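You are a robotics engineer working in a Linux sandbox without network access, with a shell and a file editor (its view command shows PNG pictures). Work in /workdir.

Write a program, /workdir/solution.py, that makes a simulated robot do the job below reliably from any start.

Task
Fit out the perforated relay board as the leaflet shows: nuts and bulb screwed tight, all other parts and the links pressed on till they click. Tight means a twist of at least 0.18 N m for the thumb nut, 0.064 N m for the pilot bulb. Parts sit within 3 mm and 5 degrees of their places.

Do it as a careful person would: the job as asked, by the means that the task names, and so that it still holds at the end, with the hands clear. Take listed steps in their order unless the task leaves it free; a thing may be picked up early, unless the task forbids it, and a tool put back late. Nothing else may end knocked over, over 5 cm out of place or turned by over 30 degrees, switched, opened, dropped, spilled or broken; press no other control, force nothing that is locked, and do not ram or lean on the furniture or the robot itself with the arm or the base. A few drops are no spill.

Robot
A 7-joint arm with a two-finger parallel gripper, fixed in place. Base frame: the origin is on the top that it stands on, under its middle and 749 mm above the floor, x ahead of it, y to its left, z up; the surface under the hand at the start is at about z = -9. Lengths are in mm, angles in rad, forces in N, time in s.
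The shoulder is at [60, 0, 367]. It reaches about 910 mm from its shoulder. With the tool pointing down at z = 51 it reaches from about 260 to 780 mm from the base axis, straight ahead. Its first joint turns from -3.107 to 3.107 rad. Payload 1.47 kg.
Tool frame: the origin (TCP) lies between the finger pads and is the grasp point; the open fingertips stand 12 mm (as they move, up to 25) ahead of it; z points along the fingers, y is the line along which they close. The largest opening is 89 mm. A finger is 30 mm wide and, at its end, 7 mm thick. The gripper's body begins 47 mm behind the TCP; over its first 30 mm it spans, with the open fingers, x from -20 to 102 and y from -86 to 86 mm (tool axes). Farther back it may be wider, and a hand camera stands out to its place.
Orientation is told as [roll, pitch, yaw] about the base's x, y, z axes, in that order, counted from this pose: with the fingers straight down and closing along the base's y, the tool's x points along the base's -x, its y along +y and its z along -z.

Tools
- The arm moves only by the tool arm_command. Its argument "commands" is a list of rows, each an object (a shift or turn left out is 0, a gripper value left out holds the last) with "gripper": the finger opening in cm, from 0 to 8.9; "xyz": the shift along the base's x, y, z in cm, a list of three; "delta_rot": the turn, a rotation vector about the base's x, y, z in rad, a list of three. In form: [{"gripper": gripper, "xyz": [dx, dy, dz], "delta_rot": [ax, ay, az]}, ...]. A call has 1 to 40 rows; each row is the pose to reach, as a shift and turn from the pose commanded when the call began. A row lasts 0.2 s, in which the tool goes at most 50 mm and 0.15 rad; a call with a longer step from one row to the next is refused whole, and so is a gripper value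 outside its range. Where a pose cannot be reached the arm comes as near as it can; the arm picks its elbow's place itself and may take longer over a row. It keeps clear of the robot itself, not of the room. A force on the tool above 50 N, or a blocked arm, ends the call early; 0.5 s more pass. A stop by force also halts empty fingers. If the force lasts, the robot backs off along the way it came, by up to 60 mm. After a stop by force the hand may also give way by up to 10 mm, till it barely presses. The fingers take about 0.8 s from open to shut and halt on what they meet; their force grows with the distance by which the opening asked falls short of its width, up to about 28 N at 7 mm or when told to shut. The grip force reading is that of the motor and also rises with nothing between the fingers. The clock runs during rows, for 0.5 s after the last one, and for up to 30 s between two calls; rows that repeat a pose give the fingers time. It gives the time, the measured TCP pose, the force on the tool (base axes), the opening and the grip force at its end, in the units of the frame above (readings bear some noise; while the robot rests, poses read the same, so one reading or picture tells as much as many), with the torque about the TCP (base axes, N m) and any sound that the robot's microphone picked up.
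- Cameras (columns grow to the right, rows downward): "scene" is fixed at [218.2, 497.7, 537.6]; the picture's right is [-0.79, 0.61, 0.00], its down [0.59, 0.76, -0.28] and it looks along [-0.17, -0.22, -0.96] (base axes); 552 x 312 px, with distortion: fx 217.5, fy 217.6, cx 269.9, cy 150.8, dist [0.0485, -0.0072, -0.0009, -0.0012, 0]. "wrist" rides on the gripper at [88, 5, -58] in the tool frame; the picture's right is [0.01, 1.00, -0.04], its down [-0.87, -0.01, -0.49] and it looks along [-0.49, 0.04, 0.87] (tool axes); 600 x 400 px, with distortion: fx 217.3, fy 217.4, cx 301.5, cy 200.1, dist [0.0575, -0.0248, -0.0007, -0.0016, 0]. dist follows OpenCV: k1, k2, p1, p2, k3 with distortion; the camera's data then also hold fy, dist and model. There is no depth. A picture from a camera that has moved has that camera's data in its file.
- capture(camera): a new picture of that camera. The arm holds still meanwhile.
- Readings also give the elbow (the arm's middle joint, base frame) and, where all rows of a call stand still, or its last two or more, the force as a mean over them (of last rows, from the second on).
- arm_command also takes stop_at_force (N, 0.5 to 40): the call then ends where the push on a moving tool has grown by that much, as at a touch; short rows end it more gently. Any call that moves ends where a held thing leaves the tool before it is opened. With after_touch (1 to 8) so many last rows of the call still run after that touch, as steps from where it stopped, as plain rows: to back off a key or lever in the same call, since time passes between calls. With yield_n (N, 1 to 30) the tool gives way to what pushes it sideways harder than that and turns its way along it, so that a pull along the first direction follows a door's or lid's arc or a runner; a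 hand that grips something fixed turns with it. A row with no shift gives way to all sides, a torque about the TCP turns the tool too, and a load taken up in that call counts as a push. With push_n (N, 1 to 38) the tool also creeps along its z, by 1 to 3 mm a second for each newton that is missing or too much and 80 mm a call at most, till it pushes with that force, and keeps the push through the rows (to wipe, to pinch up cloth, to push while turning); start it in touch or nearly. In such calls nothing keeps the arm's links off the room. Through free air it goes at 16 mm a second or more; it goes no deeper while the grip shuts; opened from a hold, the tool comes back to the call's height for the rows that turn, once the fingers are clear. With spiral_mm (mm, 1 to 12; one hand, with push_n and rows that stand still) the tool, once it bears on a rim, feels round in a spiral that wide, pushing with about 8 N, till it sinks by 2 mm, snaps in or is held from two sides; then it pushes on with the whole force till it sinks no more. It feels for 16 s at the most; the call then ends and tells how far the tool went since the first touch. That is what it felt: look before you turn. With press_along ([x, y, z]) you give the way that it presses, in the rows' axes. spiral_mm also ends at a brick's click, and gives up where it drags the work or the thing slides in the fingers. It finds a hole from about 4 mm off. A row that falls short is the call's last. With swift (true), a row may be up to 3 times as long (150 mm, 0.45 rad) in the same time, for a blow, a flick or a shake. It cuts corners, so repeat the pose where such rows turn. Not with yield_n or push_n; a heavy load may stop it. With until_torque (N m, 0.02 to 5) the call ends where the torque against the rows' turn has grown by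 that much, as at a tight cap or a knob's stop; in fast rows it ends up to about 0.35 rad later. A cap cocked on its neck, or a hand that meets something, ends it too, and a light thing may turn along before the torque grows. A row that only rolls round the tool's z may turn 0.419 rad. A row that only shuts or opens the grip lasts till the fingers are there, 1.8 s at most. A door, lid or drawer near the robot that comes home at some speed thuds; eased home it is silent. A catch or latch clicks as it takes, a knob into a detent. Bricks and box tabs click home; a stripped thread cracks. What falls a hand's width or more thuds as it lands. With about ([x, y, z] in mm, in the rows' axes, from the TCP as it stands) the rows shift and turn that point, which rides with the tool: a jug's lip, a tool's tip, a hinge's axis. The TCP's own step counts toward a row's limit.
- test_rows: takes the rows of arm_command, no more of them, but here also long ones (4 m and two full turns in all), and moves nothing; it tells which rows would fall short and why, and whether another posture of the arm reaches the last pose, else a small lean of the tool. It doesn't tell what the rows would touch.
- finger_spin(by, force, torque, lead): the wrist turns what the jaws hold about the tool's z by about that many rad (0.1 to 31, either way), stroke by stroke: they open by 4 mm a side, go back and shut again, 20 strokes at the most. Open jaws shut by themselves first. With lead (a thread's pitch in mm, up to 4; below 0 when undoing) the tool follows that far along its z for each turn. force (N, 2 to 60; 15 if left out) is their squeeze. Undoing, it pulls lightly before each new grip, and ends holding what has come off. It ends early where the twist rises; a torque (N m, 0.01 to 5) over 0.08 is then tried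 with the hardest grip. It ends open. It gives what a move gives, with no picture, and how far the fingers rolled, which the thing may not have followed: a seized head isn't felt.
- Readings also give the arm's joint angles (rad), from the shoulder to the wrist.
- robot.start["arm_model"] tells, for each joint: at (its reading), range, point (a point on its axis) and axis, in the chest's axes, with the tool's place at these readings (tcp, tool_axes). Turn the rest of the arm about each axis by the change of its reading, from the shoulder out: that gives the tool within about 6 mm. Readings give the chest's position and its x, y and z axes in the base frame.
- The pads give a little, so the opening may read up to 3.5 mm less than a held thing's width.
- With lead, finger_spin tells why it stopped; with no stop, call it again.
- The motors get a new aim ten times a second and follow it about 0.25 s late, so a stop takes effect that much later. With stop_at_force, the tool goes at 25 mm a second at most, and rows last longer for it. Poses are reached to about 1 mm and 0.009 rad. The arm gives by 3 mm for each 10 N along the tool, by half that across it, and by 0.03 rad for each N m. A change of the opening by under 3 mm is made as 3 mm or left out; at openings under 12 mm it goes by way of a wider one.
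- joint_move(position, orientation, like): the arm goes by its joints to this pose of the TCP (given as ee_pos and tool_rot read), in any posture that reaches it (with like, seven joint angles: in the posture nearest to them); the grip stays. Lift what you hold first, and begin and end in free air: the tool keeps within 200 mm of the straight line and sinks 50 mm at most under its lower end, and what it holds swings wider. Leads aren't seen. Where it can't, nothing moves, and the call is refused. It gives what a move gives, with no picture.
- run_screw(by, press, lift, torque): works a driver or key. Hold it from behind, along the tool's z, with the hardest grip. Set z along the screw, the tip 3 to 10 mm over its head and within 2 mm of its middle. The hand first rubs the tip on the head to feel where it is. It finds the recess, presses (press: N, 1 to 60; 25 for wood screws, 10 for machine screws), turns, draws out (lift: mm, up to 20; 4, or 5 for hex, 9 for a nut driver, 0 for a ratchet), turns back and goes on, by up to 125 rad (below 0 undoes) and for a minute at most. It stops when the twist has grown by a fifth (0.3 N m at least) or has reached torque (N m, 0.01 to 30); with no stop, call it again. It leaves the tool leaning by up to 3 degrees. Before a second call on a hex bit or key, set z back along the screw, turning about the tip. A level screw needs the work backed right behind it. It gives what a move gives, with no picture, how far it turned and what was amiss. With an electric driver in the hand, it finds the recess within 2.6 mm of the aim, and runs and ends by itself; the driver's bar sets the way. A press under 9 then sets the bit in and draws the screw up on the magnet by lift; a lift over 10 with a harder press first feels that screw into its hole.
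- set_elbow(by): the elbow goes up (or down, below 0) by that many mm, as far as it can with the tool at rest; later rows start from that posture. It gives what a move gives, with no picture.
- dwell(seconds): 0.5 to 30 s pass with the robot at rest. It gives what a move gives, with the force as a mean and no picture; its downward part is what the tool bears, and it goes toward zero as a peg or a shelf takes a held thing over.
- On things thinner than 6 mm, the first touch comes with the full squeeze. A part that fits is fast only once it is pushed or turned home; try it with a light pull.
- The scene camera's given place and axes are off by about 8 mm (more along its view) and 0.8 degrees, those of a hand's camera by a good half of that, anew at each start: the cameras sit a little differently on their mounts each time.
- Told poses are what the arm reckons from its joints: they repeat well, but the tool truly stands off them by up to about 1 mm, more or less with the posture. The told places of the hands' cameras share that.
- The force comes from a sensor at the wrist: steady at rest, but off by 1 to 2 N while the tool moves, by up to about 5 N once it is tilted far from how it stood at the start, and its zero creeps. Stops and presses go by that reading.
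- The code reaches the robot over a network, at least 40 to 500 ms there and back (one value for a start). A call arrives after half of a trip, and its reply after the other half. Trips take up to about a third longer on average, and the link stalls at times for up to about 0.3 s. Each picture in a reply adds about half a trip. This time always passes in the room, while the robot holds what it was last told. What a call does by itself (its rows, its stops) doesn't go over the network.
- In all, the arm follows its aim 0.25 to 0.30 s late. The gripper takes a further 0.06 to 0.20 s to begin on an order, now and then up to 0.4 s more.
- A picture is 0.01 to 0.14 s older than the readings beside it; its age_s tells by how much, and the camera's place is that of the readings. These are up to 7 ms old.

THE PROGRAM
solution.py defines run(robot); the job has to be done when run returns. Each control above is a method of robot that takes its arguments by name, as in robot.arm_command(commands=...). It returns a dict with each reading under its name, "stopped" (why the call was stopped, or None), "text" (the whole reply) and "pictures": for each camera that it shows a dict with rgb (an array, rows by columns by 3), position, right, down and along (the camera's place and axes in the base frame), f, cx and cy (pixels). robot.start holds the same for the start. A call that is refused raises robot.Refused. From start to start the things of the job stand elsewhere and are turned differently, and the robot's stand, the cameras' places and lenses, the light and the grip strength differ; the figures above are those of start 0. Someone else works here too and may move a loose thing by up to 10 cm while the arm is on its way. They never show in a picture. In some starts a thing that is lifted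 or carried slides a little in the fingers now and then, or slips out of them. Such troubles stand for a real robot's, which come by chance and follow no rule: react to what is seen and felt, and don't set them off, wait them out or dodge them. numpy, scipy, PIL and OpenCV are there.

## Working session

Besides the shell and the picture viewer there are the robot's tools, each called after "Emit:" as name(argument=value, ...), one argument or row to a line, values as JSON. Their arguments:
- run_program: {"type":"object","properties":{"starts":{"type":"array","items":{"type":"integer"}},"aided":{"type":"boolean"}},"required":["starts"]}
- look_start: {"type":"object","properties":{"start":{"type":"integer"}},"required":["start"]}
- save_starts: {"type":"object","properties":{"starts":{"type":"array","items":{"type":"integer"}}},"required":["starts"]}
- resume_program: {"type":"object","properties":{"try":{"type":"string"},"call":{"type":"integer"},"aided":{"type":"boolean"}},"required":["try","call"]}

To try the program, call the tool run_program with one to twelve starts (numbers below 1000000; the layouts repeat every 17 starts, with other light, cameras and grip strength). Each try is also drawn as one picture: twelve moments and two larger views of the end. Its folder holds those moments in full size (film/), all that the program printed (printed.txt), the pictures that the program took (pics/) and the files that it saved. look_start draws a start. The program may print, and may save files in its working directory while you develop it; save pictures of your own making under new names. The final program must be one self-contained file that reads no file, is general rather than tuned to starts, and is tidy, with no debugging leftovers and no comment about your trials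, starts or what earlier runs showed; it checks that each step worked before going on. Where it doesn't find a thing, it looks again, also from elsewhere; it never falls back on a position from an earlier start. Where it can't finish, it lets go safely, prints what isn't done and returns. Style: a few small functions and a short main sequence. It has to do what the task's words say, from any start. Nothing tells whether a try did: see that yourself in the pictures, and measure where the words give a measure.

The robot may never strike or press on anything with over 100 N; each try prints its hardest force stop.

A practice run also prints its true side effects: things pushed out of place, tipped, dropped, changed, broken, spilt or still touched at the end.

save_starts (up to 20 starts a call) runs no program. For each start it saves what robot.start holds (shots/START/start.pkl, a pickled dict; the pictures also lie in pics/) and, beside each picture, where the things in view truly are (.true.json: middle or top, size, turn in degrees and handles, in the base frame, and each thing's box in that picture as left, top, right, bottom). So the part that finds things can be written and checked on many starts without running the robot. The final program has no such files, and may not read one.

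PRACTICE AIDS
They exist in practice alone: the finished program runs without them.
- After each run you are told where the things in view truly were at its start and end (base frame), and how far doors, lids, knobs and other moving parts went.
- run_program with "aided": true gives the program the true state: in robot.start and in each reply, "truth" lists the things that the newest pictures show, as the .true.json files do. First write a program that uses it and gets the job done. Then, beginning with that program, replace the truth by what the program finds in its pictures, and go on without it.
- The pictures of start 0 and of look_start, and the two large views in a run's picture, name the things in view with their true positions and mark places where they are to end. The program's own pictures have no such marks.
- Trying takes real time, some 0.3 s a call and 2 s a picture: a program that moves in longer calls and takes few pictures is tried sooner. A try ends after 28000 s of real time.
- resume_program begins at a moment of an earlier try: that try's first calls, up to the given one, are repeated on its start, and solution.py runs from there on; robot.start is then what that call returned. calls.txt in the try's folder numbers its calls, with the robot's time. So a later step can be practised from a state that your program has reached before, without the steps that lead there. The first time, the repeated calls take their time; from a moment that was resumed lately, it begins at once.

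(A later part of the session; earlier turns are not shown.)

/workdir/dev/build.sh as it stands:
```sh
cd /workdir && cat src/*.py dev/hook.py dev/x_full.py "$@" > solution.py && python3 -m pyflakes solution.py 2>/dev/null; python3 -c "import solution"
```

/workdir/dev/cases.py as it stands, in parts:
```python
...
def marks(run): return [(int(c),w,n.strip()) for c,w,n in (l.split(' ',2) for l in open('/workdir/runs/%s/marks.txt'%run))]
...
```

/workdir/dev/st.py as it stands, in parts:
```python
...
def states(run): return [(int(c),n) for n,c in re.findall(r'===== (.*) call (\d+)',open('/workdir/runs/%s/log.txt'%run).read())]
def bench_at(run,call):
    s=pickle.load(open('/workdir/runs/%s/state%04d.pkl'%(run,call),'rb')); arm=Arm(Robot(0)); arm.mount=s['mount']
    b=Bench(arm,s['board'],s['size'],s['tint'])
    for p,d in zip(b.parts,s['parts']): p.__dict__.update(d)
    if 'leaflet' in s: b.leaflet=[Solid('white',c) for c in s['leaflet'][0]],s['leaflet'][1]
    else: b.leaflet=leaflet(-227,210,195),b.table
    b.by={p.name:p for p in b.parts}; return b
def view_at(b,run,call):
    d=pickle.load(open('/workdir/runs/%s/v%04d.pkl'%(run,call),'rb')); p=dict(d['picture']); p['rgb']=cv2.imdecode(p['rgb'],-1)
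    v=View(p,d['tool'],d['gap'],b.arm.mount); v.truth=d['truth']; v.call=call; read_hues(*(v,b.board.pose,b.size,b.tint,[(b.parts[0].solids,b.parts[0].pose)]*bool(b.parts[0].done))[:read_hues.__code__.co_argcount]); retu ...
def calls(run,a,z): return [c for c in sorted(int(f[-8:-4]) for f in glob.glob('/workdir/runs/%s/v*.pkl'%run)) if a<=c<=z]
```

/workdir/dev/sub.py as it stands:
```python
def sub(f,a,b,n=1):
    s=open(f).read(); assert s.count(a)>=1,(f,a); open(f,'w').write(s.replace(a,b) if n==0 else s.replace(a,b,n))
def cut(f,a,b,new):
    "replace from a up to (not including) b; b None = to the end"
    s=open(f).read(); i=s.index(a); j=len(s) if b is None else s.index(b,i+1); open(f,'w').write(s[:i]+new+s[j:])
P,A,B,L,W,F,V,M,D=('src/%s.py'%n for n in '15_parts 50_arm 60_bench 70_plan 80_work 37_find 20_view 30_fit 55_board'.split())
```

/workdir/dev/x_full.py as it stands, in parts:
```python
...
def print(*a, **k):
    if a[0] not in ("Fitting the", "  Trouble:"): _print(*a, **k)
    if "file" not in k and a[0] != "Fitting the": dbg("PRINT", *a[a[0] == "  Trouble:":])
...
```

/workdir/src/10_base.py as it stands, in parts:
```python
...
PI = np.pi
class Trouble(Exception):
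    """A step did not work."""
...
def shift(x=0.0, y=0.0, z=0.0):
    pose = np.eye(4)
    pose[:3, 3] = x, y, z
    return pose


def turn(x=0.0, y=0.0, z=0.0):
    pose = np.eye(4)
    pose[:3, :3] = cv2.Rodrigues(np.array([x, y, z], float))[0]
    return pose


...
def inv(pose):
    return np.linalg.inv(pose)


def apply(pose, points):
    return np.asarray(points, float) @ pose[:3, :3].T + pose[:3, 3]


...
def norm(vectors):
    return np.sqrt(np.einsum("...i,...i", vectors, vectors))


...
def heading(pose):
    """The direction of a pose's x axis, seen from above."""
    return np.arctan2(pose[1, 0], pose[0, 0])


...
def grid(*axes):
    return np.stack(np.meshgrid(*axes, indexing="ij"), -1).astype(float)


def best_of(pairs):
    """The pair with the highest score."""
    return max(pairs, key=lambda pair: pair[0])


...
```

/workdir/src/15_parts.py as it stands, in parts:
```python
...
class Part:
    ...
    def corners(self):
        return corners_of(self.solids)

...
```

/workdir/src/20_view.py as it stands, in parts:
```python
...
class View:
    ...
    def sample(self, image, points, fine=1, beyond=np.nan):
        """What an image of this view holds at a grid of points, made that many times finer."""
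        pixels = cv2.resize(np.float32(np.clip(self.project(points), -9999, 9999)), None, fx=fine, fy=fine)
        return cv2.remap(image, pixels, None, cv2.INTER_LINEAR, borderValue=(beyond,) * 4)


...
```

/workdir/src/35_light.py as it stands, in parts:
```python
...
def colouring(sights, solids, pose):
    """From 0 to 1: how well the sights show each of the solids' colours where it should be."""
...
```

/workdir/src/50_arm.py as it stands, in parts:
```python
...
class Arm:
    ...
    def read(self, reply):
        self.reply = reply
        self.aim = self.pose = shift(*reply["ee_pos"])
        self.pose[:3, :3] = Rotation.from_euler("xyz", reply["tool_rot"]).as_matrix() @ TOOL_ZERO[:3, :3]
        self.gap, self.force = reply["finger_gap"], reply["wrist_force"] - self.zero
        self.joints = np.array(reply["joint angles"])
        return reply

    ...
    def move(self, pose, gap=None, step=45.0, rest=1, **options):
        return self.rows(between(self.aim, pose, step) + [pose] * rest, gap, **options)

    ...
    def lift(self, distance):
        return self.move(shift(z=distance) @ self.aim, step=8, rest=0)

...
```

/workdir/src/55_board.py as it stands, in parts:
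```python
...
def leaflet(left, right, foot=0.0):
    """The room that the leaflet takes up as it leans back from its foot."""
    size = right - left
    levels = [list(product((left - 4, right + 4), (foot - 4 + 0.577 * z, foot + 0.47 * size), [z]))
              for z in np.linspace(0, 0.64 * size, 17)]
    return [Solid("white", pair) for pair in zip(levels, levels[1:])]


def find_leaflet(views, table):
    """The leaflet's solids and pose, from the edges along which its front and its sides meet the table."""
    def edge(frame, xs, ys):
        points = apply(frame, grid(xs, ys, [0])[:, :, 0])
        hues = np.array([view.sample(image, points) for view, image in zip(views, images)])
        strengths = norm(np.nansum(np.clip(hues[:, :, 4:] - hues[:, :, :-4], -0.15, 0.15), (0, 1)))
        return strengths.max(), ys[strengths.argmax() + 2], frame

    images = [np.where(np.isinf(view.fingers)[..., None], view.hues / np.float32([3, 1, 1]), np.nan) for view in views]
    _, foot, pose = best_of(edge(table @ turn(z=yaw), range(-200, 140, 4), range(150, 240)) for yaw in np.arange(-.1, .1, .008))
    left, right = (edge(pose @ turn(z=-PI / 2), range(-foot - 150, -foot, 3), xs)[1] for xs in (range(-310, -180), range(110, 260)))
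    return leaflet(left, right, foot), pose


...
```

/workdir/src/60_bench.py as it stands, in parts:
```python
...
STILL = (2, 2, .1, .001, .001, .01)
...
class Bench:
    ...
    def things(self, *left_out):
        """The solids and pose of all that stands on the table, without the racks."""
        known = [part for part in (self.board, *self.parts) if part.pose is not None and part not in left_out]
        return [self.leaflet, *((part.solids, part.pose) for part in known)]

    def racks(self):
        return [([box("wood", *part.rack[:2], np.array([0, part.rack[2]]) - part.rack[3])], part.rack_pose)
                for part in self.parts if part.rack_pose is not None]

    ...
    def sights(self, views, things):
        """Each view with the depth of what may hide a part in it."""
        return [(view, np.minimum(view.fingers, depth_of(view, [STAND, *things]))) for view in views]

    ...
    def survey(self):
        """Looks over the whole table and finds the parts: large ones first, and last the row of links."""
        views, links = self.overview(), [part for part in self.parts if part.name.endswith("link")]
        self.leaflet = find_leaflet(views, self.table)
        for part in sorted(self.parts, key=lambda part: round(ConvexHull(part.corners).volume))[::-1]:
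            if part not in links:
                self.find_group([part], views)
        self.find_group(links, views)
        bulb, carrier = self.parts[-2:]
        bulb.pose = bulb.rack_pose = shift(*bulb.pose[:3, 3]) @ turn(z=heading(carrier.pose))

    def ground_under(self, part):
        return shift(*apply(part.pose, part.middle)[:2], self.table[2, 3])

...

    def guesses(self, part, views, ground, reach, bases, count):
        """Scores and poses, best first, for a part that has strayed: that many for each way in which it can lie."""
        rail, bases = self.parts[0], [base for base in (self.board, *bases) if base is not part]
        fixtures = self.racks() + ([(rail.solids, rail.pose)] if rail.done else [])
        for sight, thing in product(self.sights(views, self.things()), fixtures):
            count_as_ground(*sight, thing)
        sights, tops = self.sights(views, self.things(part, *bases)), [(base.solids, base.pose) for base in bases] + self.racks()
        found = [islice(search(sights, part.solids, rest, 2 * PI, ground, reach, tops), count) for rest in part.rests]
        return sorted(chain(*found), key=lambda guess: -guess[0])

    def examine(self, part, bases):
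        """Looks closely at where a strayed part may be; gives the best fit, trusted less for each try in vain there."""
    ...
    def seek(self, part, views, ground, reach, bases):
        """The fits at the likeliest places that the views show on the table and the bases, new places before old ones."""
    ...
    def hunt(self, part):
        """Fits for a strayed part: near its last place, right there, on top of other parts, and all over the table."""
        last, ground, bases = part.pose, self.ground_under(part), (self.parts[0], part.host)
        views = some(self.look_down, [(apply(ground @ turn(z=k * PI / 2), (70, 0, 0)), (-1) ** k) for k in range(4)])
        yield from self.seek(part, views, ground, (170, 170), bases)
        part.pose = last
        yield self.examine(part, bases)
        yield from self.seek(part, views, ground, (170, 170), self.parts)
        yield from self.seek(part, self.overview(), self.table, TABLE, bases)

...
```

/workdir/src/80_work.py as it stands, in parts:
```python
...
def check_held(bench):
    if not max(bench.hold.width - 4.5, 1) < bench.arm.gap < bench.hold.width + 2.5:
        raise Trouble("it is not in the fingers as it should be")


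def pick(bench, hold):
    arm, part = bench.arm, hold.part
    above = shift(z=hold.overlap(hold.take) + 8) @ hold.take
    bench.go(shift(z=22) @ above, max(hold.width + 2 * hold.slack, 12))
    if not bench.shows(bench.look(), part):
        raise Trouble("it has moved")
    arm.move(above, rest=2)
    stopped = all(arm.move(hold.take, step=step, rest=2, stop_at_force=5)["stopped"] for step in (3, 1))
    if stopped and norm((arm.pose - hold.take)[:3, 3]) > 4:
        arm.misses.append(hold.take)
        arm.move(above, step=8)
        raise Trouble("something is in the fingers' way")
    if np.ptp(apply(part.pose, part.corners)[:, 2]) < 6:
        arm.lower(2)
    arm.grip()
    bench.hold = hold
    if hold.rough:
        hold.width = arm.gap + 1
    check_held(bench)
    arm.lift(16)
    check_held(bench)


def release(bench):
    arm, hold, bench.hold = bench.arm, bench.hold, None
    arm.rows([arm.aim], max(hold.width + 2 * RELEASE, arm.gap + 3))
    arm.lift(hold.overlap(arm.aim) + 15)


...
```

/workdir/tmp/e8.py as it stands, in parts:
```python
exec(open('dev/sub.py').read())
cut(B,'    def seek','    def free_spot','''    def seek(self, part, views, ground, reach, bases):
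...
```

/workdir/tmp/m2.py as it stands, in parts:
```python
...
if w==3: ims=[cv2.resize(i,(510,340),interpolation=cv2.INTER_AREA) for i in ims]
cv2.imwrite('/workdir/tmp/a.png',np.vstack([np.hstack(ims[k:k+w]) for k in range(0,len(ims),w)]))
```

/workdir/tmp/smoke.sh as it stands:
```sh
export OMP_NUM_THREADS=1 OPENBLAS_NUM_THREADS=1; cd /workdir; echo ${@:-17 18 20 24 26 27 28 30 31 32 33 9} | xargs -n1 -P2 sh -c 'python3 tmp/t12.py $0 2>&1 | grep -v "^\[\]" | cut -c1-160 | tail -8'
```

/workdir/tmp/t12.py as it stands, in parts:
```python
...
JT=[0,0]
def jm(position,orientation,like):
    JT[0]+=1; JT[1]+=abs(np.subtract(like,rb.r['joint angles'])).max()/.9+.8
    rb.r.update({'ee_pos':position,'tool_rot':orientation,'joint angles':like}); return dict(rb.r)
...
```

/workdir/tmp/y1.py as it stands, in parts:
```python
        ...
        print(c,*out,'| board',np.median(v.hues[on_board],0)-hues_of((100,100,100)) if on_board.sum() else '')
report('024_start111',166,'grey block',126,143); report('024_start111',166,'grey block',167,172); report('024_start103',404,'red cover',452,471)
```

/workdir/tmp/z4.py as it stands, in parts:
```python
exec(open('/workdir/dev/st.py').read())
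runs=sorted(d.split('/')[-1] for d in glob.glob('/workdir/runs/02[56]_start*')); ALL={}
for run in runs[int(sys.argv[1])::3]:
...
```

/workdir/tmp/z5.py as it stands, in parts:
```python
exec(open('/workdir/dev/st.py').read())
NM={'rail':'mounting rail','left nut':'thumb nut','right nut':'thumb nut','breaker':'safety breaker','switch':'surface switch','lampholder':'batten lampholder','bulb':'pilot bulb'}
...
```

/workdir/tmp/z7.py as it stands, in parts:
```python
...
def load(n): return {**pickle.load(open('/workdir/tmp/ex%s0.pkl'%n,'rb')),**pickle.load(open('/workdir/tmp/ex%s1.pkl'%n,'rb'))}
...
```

```bash
cd /workdir && grep "^   #" runs/028_start125/log.txt | cut -c6-70 | sed 's/plan fuse carrier //' | tr '\n' ';' | cut -c1-2200; echo; grep -B3 "EVENT passed" runs/028_start125/log.txt | grep -v "^   #" | cut -c1-130 | head -12; grep -c . runs/028_start125/marks.txt; head -12 runs/028_start125/marks.txt | cut -c1-9 | tr '\n' ' '
```

```text
size 0.9732182727459617 f None;seated fuse base q0.68 off (0.1 0.3 0.7) terr -;X q0.18 t107 (-186.1 -61.2 26.8 26.2 160.0);X q0.45 t137 (-191.0 -22.3 31.6 -8.1 160.0);X q0.38 t149 (-190.5 -50.6 26.3 0.6 160.0);X q0.17 t88 (-194.6 113.0 24.8 -85.1 160.0);X q0.13 t92 (-198.0 -80.9 19.6 79.0 160.0);X q0.46 t143 (-190.4 -16.5 29.2 -1.9 160.0);X q0.19 t165 (-191.0 -60.1 25.3 -0.8 160.0);X q0.15 t88 (227.0 108.1 14.8 -9.0 160.0);X q0.13 t169 (262.3 100.7 26.2 81.9 160.0);X q0.21 t170 -;===== fuse carrier call 136;None;None;None;None;None;None;None;None;DRAG;w0 lean 0 0 o24 s7.0;t o0;PRINT there is no way to hold it;seated fuse base q0.67 off (0.2 0.2 0.6) terr -;X q0.27 t168 (-193.9 90.1 27.5 0.6 160.0);X q0.20 t92 (-195.6 -68.2 25.4 -88.6 160.0);X q0.33 t133 (-190.4 -25.5 26.8 4.8 160.0);X q0.33 t143 (-191.0 -16.7 28.9 -1.0 160.0);X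 q0.28 t177 (-194.4 87.9 25.1 -0.2 160.0);X q0.20 t92 (-195.7 -68.2 25.1 -88.9 160.0);X q0.24 t81 (-192.0 -45.6 24.4 -18.3 160.0);X q0.16 t174 (220.4 110.5 16.8 88.5 160.0);X q0.31 t105 (254.4 109.4 25.0 -81.2 160.0);X q0.19 t75 -;===== fuse carrier call 274;None;None;None;None;None;None;None;w27 lean 0 0 o18 s2.5;shows fuse carrier True q0.57 d0.4 (-190.4 -25.5 26.8 4.8 160.0);PRINT it is not in the fingers as it should be;seated fuse base q0.68 off (0.3 0.2 0.8) terr -;X q0.37 t81 (-197.4 99.4 32.4 -60.6 160.0);X q0.32 t172 (-194.1 87.2 24.0 -1.0 160.0);X q0.13 t92 (-197.2 -77.6 35.3 -60.1 160.0);X q0.28 t133 (-190.2 -25.2 27.1 5.6 160.0);X q0.34 t154 (-194.6 91.0 23.3 0.8 160.0);X q0.31 t178 (-194.3 87.7 25.2 -1.2 160.0);X q0.28 t168 (-197.7 -83.2 32.9 90.0 160.0);X q0.31 t103 (254.2 109.5 25.5 -79.2 160.0);X q0.14 t164 (272.0 105.8 31.2 65.7 160.0);X q0.20 t152 -;===== fuse carrier call 415;w39 lean 48 48 o26 s7.0;shows fuse carrier True q0.30 d0.5 (-197.4 99.4 32.4 -60.6 160.0);SETDOWN;EVENT left the tool 425;PRINT it has slipped out of the fingers;seated fuse base q0.68 off (0.3 0.2 0.7) terr -;X q0.46 t138 (-190.6 -30.5 28.0 0.3 160.0);X q0.30 t142 (-191.0 -60.7 25.5 4.3 160.0);X q0.41 t144 (-190.8 -14.1 28.1 -1.3 160.0);X q0.32 t176 (-194.2 87.3 24.4 -1.1 160.0);X q0.45 t141 (-190.6 -29.2 28.5 0.1 160.0);X q0.31 t142 (-191.1 -60.6 

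1133 5147 6206.8 arm_com n2 [ 0. 0. 16.] [ 0. -0. 0.] g-1 -> [364.5 -456.8 24.4] [-0.025 0.114 1.47] F [23.9 -18.8 -32.5] [-0.62 -
1134 5148 6207.9 arm_com n1 [ 0. 0. 16.7] [ 0. -0. 0.] g-1 -> [364.8 -456.2 25.7] [-0.026 0.112 1.458] F [-3.4 8.9 11.6] [-0.26 -0
--
1135 5148 6209.0 arm_com n1 [0. 0. 0.] [ 0. -0. -0.] g0.0 -> [364.9 -456.3 25.7] [-0.024 0.108 1.456] F [-0.9 4.8 3.8] [-0.78 -0.1
1136 5149 6210.4 arm_com n2 [ 0. 0. 30.8] [ 0. -0. -0.] g-1 -> [364.9 -455.8 26.4] [-0.024 0.108 1.452] F [0.0 0.9 -0.2] [-0.06 -0
--
1137 5150 6211.3 arm_com n1 [0. 0. 0.] [-0. -0. -0.] g0.0 -> [364.9 -455.8 26.4] [-0.022 0.108 1.452] F [-0.5 1.3 -0.9] [-0.27 -0.
1138 5151 6212.6 arm_com n2 [ 0. 0. 30.1] [-0. -0. -0.] g-1 -> [365.0 -455.7 26.8] [-0.023 0.106 1.452] F [-1.1 1.9 1.0] [-0.05 -0
--
1139 5151 6213.6 arm_com n1 [0. 0. 0.] [-0. -0. -0.] g0.0 -> [365.0 -455.7 26.8] [-0.023 0.106 1.452] F [-1.5 1.9 1.4] [-0.29 -0.2
1140 5152 6214.9 arm_com n2 [-0. 0. 29.7] [-0. -0. -0.] g-1 -> [364.9 -455.5 28.0] [-0.023 0.104 1.452] F [-1.9 2.2 0.0] [-0.21 -0
--
112
19 seek4  19 examin 25 examin 32 examin 38 examin 44 seek4  44 examin 50 examin 57 examin 109 seek1 109 exami 118 exami 
```

```bash
cd /workdir && export OMP_NUM_THREADS=1 OPENBLAS_NUM_THREADS=1; cat > tmp/z13.py <<'E'
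exec(open('/workdir/dev/st.py').read())
runs=sorted(d.split('/')[-1] for d in glob.glob('/workdir/runs/02[56]_start*'))[:17]; ims=[]
for run in runs:
    S=states(run); c=[c for c,n in S if n=='red cover'][0]; b=bench_at(run,c); r=b.parts[0]
    best=[]
    for k in calls(run,S[1][0],c):
        d=pickle.load(open('/workdir/runs/%s/v%04d.pkl'%(run,k),'rb'))['picture']; o=np.array(d['position']); a=np.array(d['along'])
        best.append((norm((o-a*o[2]/a[2]-r.rack_pose[:3,3])[:2])-o[2]*.8,k))
    v=view_at(b,run,min(best)[1]); pts=grid(np.arange(180,-160,-1.),np.arange(150,290,1.),[3])[:,:,0][...,[1,0,2]]*b.size
    im=np.uint8(np.nan_to_num(v.sample(np.float32(v.rgb),apply(b.table,pts))))[...,::-1].copy()
    q=apply(inv(b.table)@r.rack_pose,np.array([(110,13,0),(110,-13,0),(-110,-13,0),(-110,13,0)])*b.size)/b.size
    cv2.polylines(im,[np.int32(np.c_[q[:,0]-150,180-q[:,1]])],True,(0,255,0)); cv2.putText(im,run[9:],(5,15),0,.5,(0,255,255),1); ims.append(im)
ims.append(ims[0]*0); cv2.imwrite('tmp/a.png',np.vstack([np.hstack(ims[:9]),np.hstack(ims[9:])]))
E
python3 tmp/z13.py
```

```text
Traceback (most recent call last):
  File "/workdir/tmp/z13.py", line 4, in <module>
    S=states(run); c=[c for c,n in S if n=='red cover'][0]; b=bench_at(run,c); r=b.parts[0]
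                     ~~~~~~~~~~~~~~~~~~~~~~~~~~~~~~~~~~^^^
IndexError: list index out of range
```

```bash
cd /workdir && export OMP_NUM_THREADS=1 OPENBLAS_NUM_THREADS=1; sed -i "s/n=='red cover'/n=='white cover'/" tmp/z13.py; python3 tmp/z13.py
```

```text
(no output)
```

View /workdir/tmp/a.png

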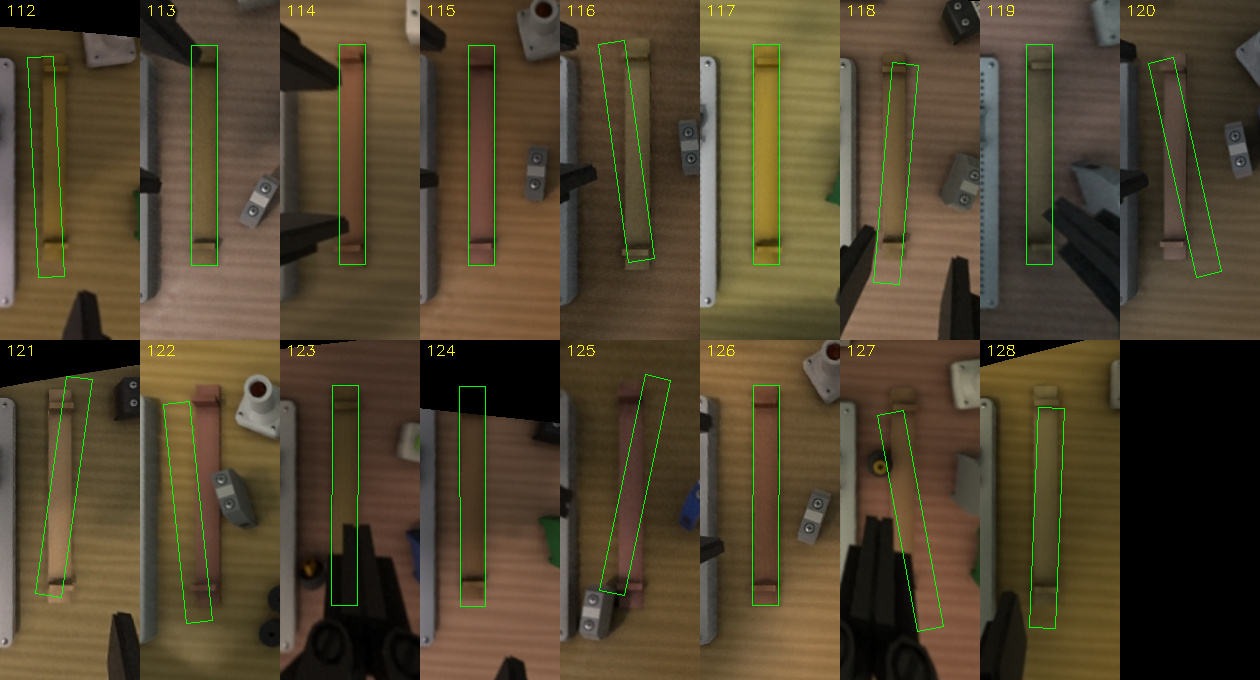

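```bash
cd /workdir && export OMP_NUM_THREADS=1 OPENBLAS_NUM_THREADS=1; cat > tmp/e9.py <<'E'
exec(open('dev/sub.py').read())
sub(B,'    def guesses','''    def measure_support(self, views):
        """Notes where the views show the strip beside the board on which the rail was laid out."""
        (solids, pose), sights = self.racks()[0], self.sights(views, self.things())
        along = shift(*pose[:3, 3]) @ turn(z=heading(self.table) + PI / 2)
        fits = [match(sights, solids, along @ shift(y=y), (8, 4, *STILL[2:])) for y in range(-24, 25, 8)]
        _, self.parts[0].rack_pose = best_of([(0.2, pose), *fits])

    def guesses''')
sub(B,'''        yield from self.seek(part, views, ground, (170, 170), bases)
''','''        if self.parts[0].done:
            self.measure_support(views)
        yield from self.seek(part, views, ground, (170, 170), bases)
''')
sub(W,'''    arm.lift(16)
    check_held(bench)''','''    if arm.move(shift(z=16) @ arm.aim, step=4, rest=0, stop_at_force=30)["stopped"]:
        release(bench)
        raise Trouble("it does not come along")
    check_held(bench)''')
E
python3 tmp/e9.py; cat > tmp/z14.py <<'E'
exec(open('/workdir/dev/st.py').read())
_m=match; Q=[]
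def match(*a): r=_m(*a); Q.append(r[0]); return r
for run in sorted(d.split('/')[-1] for d in glob.glob('/workdir/runs/026_start*'))[int(sys.argv[1])::2]:
    out=[]
    for call in [int(l.split()[0]) for l in open('runs/%s/marks.txt'%run) if 'seek4' in l][:7]:
        b=bench_at(run,call); r=b.parts[0]
        if not r.done: continue
        Q.clear(); t=time.time(); b.measure_support([view_at(b,run,c) for c in calls(run,0,call)[-4:]]); out.append('%.2f(%d %d)'%(max(Q),*(inv(b.table)@r.rack_pose)[:2,3]/b.size))
    print(run[9:],*out,'%.0fs'%(time.time()-t))
E
(python3 tmp/z14.py 0 & python3 tmp/z14.py 1; wait)
```

```text
122 0.49(182 10) 0.55(182 8) 5s
124 0.46(202 25) 0.55(203 26) 0.58(199 15) 0.46(225 24) 0.62(197 16) 0.77(202 16) 1s
126 0.00(216 24) 0.65(214 23) 0.70(212 27) 0.58(214 23) 0.00(216 24) 0.00(216 24) 0.23(216 26) 4s
128 0.73(189 12) 0.00(217 1) 0.00(217 1) 0.00(217 1) 0.00(217 1) 0.00(217 1) 1s
130 0.50(211 23) 0.65(188 23) 0.66(188 23) 0.63(188 23) 0.66(188 24) 0.67(188 24) 0.65(188 23) 4s
123 0.71(188 24) 0.68(213 27) 0.64(188 23) 0.00(215 24) 0.21(215 23) 0.26(215 24) 3s
125 0.58(218 27) 0.63(218 27) 0.46(195 34) 0.38(195 38) 0.47(245 33) 0.48(195 33) 0.49(218 27) 2s
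127 0.20(214 -3) 0.19(220 0) 0.21(239 3) 0.78(208 0) 0.23(240 3) 0.25(240 4) 0.72(210 -2) 2s
129 0.17(196 13) 0.21(179 19) 0.17(196 13) 0.33(179 11) 0.44(202 18) 0.36(209 19) 0.52(201 18) 1s
131 0.33(221 27) 0.00(222 26) 0.25(221 27) 0.64(221 22) 0.64(221 22) 0.47(219 25) 0.33(220 26) 4s
```

```bash
cd /workdir && export OMP_NUM_THREADS=1 OPENBLAS_NUM_THREADS=1; cat > tmp/e10.py <<'E'
exec(open('dev/sub.py').read())
cut(D,'def find_leaflet','    _, foot, pose = best_of','''def hue_steps(sights, frame, xs, ys):
    """How the hue of the bare table changes across each of these lines, but the first two and the last two."""
    points = apply(frame, grid(xs, ys, [0])[:, :, 0])
    hues = np.array([view.sample(view.hues, points) for view, _ in sights]) / [3, 1, 1]
    hues[np.array([view.sample(np.float32(np.isfinite(front)), points) > 0 for view, front in sights])] = np.nan
    return np.nansum(np.clip(hues[:, :, 4:] - hues[:, :, :-4], -0.15, 0.15), (0, 1))


def find_strip(sights, pose, half):
    """The pose, shifted along its y to the middle of a strip of that half width if the sights show one."""
    changes = hue_steps(sights, pose, range(-80, 80, 2), range(-27 - half, 28 + half))
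    strengths = norm(changes[2 * half:] - changes[:-2 * half])
    return pose @ shift(y=strengths.argmax() - 25 if strengths.max() > 10 else 0)


def find_leaflet(sights, table):
    """The leaflet's solids and pose, from the edges along which its front and its sides meet the table."""
    def edge(frame, xs, ys):
        strengths = norm(hue_steps(sights, frame, xs, ys))
        return strengths.max(), ys[strengths.argmax() + 2], frame

''')
sub(B,'find_leaflet(views, self.table)','find_leaflet([(view, view.fingers) for view in views], self.table)')
cut(B,'    def measure_support','    def guesses','')
sub(B,'''        if self.parts[0].done:
            self.measure_support(views)
''','''        if rail.done:
            along = shift(*rail.rack_pose[:3, 3]) @ turn(z=heading(self.table) + PI / 2) @ shift(z=-rail.rack[3])
            rail.rack_pose = find_strip(self.sights(views, self.things()), along, 11) @ shift(z=rail.rack[3])
''')
sub(B,'''        last, ground, bases = part.pose, self.ground_under(part), (self.parts[0], part.host)
''','''        last, ground, rail = part.pose, self.ground_under(part), self.parts[0]
''')
sub(B,'''(170, 170), bases)
        part.pose = last
        yield self.examine(part, bases)''','''(170, 170), (rail, part.host))
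        part.pose = last
        yield self.examine(part, (rail, part.host))''')
sub(B,'TABLE, bases)','TABLE, (rail, part.host))')
E
python3 tmp/e10.py; cat > tmp/z14.py <<'E'
exec(open('/workdir/dev/st.py').read())
_m=hue_steps; Q=[]
def hue_steps(*a): r=_m(*a); Q.append(norm(r[22:]-r[:-22]).max()); return r
for run in sorted(d.split('/')[-1] for d in glob.glob('/workdir/runs/026_start*'))[int(sys.argv[1])::2]:
    out=[]
    for call in [int(l.split()[0]) for l in open('runs/%s/marks.txt'%run) if 'seek4' in l][:7]:
        b=bench_at(run,call); r=b.parts[0]
        if not r.done: continue
        Q.clear(); vs=iter([view_at(b,run,c) for c in calls(run,0,call)[-4:]]); b.look_down=lambda *a:next(vs); b.seek=lambda *a:[1]; next(b.hunt(b.parts[1])); out.append('%d(%d)'%(max(Q),(inv(b.table)@r.rack_pose)[0,3]/b.size))
    vs=[view_at(b,run,k) for k in calls(run,0,200)[8:27]]; t=time.time(); L=find_leaflet([(v,v.fingers) for v in vs],b.table)
    print(run[9:],*out,'| leaflet',L[0][0].corners.min(0)[:2]-b.leaflet[0][0].corners.min(0)[:2],L[0][0].corners.max(0)[0]-b.leaflet[0][0].corners.max(0)[0],'%.3f'%heading(inv(L[1])@b.leaflet[1]),'%.0fs'%(time.time()-t))
E
(python3 tmp/z14.py 0 & python3 tmp/z14.py 1; wait)
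```

```text
122 52(215) 43(218) | leaflet [0. 0.] 0.0 0.000 0s
124 0(202) 0(202) 0(202) 0(202) 0(202) 0(202) | leaflet [0. 0.] 0.0 -0.000 0s
126 0(216) 6(216) 5(216) 13(190) 0(216) 0(216) 34(216) | leaflet [0. 0.] 0.0 -0.000 0s
128 1(217) 0(217) 0(217) 0(217) 0(217) 0(217) | leaflet [0. 0.] 0.0 -0.000 0s
130 13(218) 65(214) 65(214) 64(214) 60(214) 60(214) 61(214) | leaflet [0. 0.] 0.0 0.000 0s
123 5(215) 2(215) 3(215) 0(215) 35(214) 34(214) | leaflet [0. 0.] 0.0 -0.000 0s
125 24(223) 22(223) 29(219) 79(220) 89(218) 25(219) 13(224) | leaflet [0. 0.] 0.0 0.000 0s
127 23(212) 12(211) 12(211) 0(220) 12(211) 12(211) 3(220) | leaflet [0. 0.] 0.0 0.000 0s
129 87(204) 30(205) 99(204) 0(196) 0(196) 0(196) 0(196) | leaflet [0. 0.] 0.0 -0.000 0s
131 89(221) 0(222) 67(222) 51(219) 51(219) 2(222) 58(222) | leaflet [0. 0.] 0.0 -0.000 0s
```

```bash
cd /workdir && export OMP_NUM_THREADS=1 OPENBLAS_NUM_THREADS=1; sed -i 's/strengths.max() > 10 else/strengths.max() > 18 else/' src/55_board.py; cat > tmp/z15.py <<'E'
exec(open('/workdir/dev/st.py').read())
run='028_start125'; M=[l.split() for l in open('runs/%s/marks.txt'%run)]
b=bench_at(run,19); p=b.by['fuse carrier']; views=[view_at(b,run,c) for c in calls(run,0,19)[-4:]]; vs=iter(views); b.look_down=lambda *a:next(vs)
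b.examine=lambda p,*a:apply(inv(b.board.pose)@p.pose,p.middle).round(); print(*islice(b.hunt(p),7)); rp=b.parts[0].rack_pose
for c in [int(m[0]) for m in M if m[1]=='examine'][:10][int(sys.argv[1])::2]:
    b=bench_at(run,c); p=b.by['fuse carrier']; b.parts[0].rack_pose=rp; views=[view_at(b,run,k) for k in calls(run,c+1,c+30)[:3]]; b.close_ups=lambda *a:views
    q,pose=b.examine(p,(b.parts[0],p.host)); print(c,'q%.2f c%.2f'%(q,colouring(b.sights(views,b.things(p)+b.racks()),p.solids,pose)),apply(inv(b.board.pose)@pose,p.middle).round())
E
(python3 tmp/z15.py 0 & python3 tmp/z15.py 1 | tail -5; wait)
```

```text
[208. 100.  -1.] [338. 109.   2.] [353.  66.  -6.] [212. 107.  -6.] [221. -56.  -1.] [208. 100.  -1.] [228. 120.  -6.]
19 q0.09 c0.19 [212. 103. -10.]
32 q0.10 c0.10 [222. 101.   4.]
44 q0.09 c0.19 [213. 112.  -2.]
57 q0.07 c0.15 [221. 112.  -8.]
118 q0.13 c0.17 [-240.  -58.  -11.]
25 q0.08 c0.05 [221.  12.   4.]
38 q0.07 c0.10 [212. -64.   3.]
50 q0.06 c0.08 [221.  59.   5.]
109 q0.15 c0.19 [-205.  -69.    5.]
124 q0.21 c0.35 [20. 40. 10.]
```

```bash
cd /workdir && export OMP_NUM_THREADS=1 OPENBLAS_NUM_THREADS=1; bash dev/build.sh; timeout 560 bash tmp/smoke.sh 18 20 2>&1 | tail -5 | cut -c1-300; cat src/*.py > solution.py; python3 -m pyflakes solution.py; awk 'length>135' solution.py | wc -l; wc -l solution.py; rm -rf old/src_029; cp -r src old/src_029
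```

```text
20 47.019638538360596 [594] [226, np.float64(268.82784074349007)] descents [np.float64(1413.639728883755)]
['fuse base']
18 56.65322399139404 [588] [223, np.float64(272.6618914398194)] descents [np.float64(1530.1840185220676)]
1
1724 solution.py
python3.13: No module named pyflakes
```

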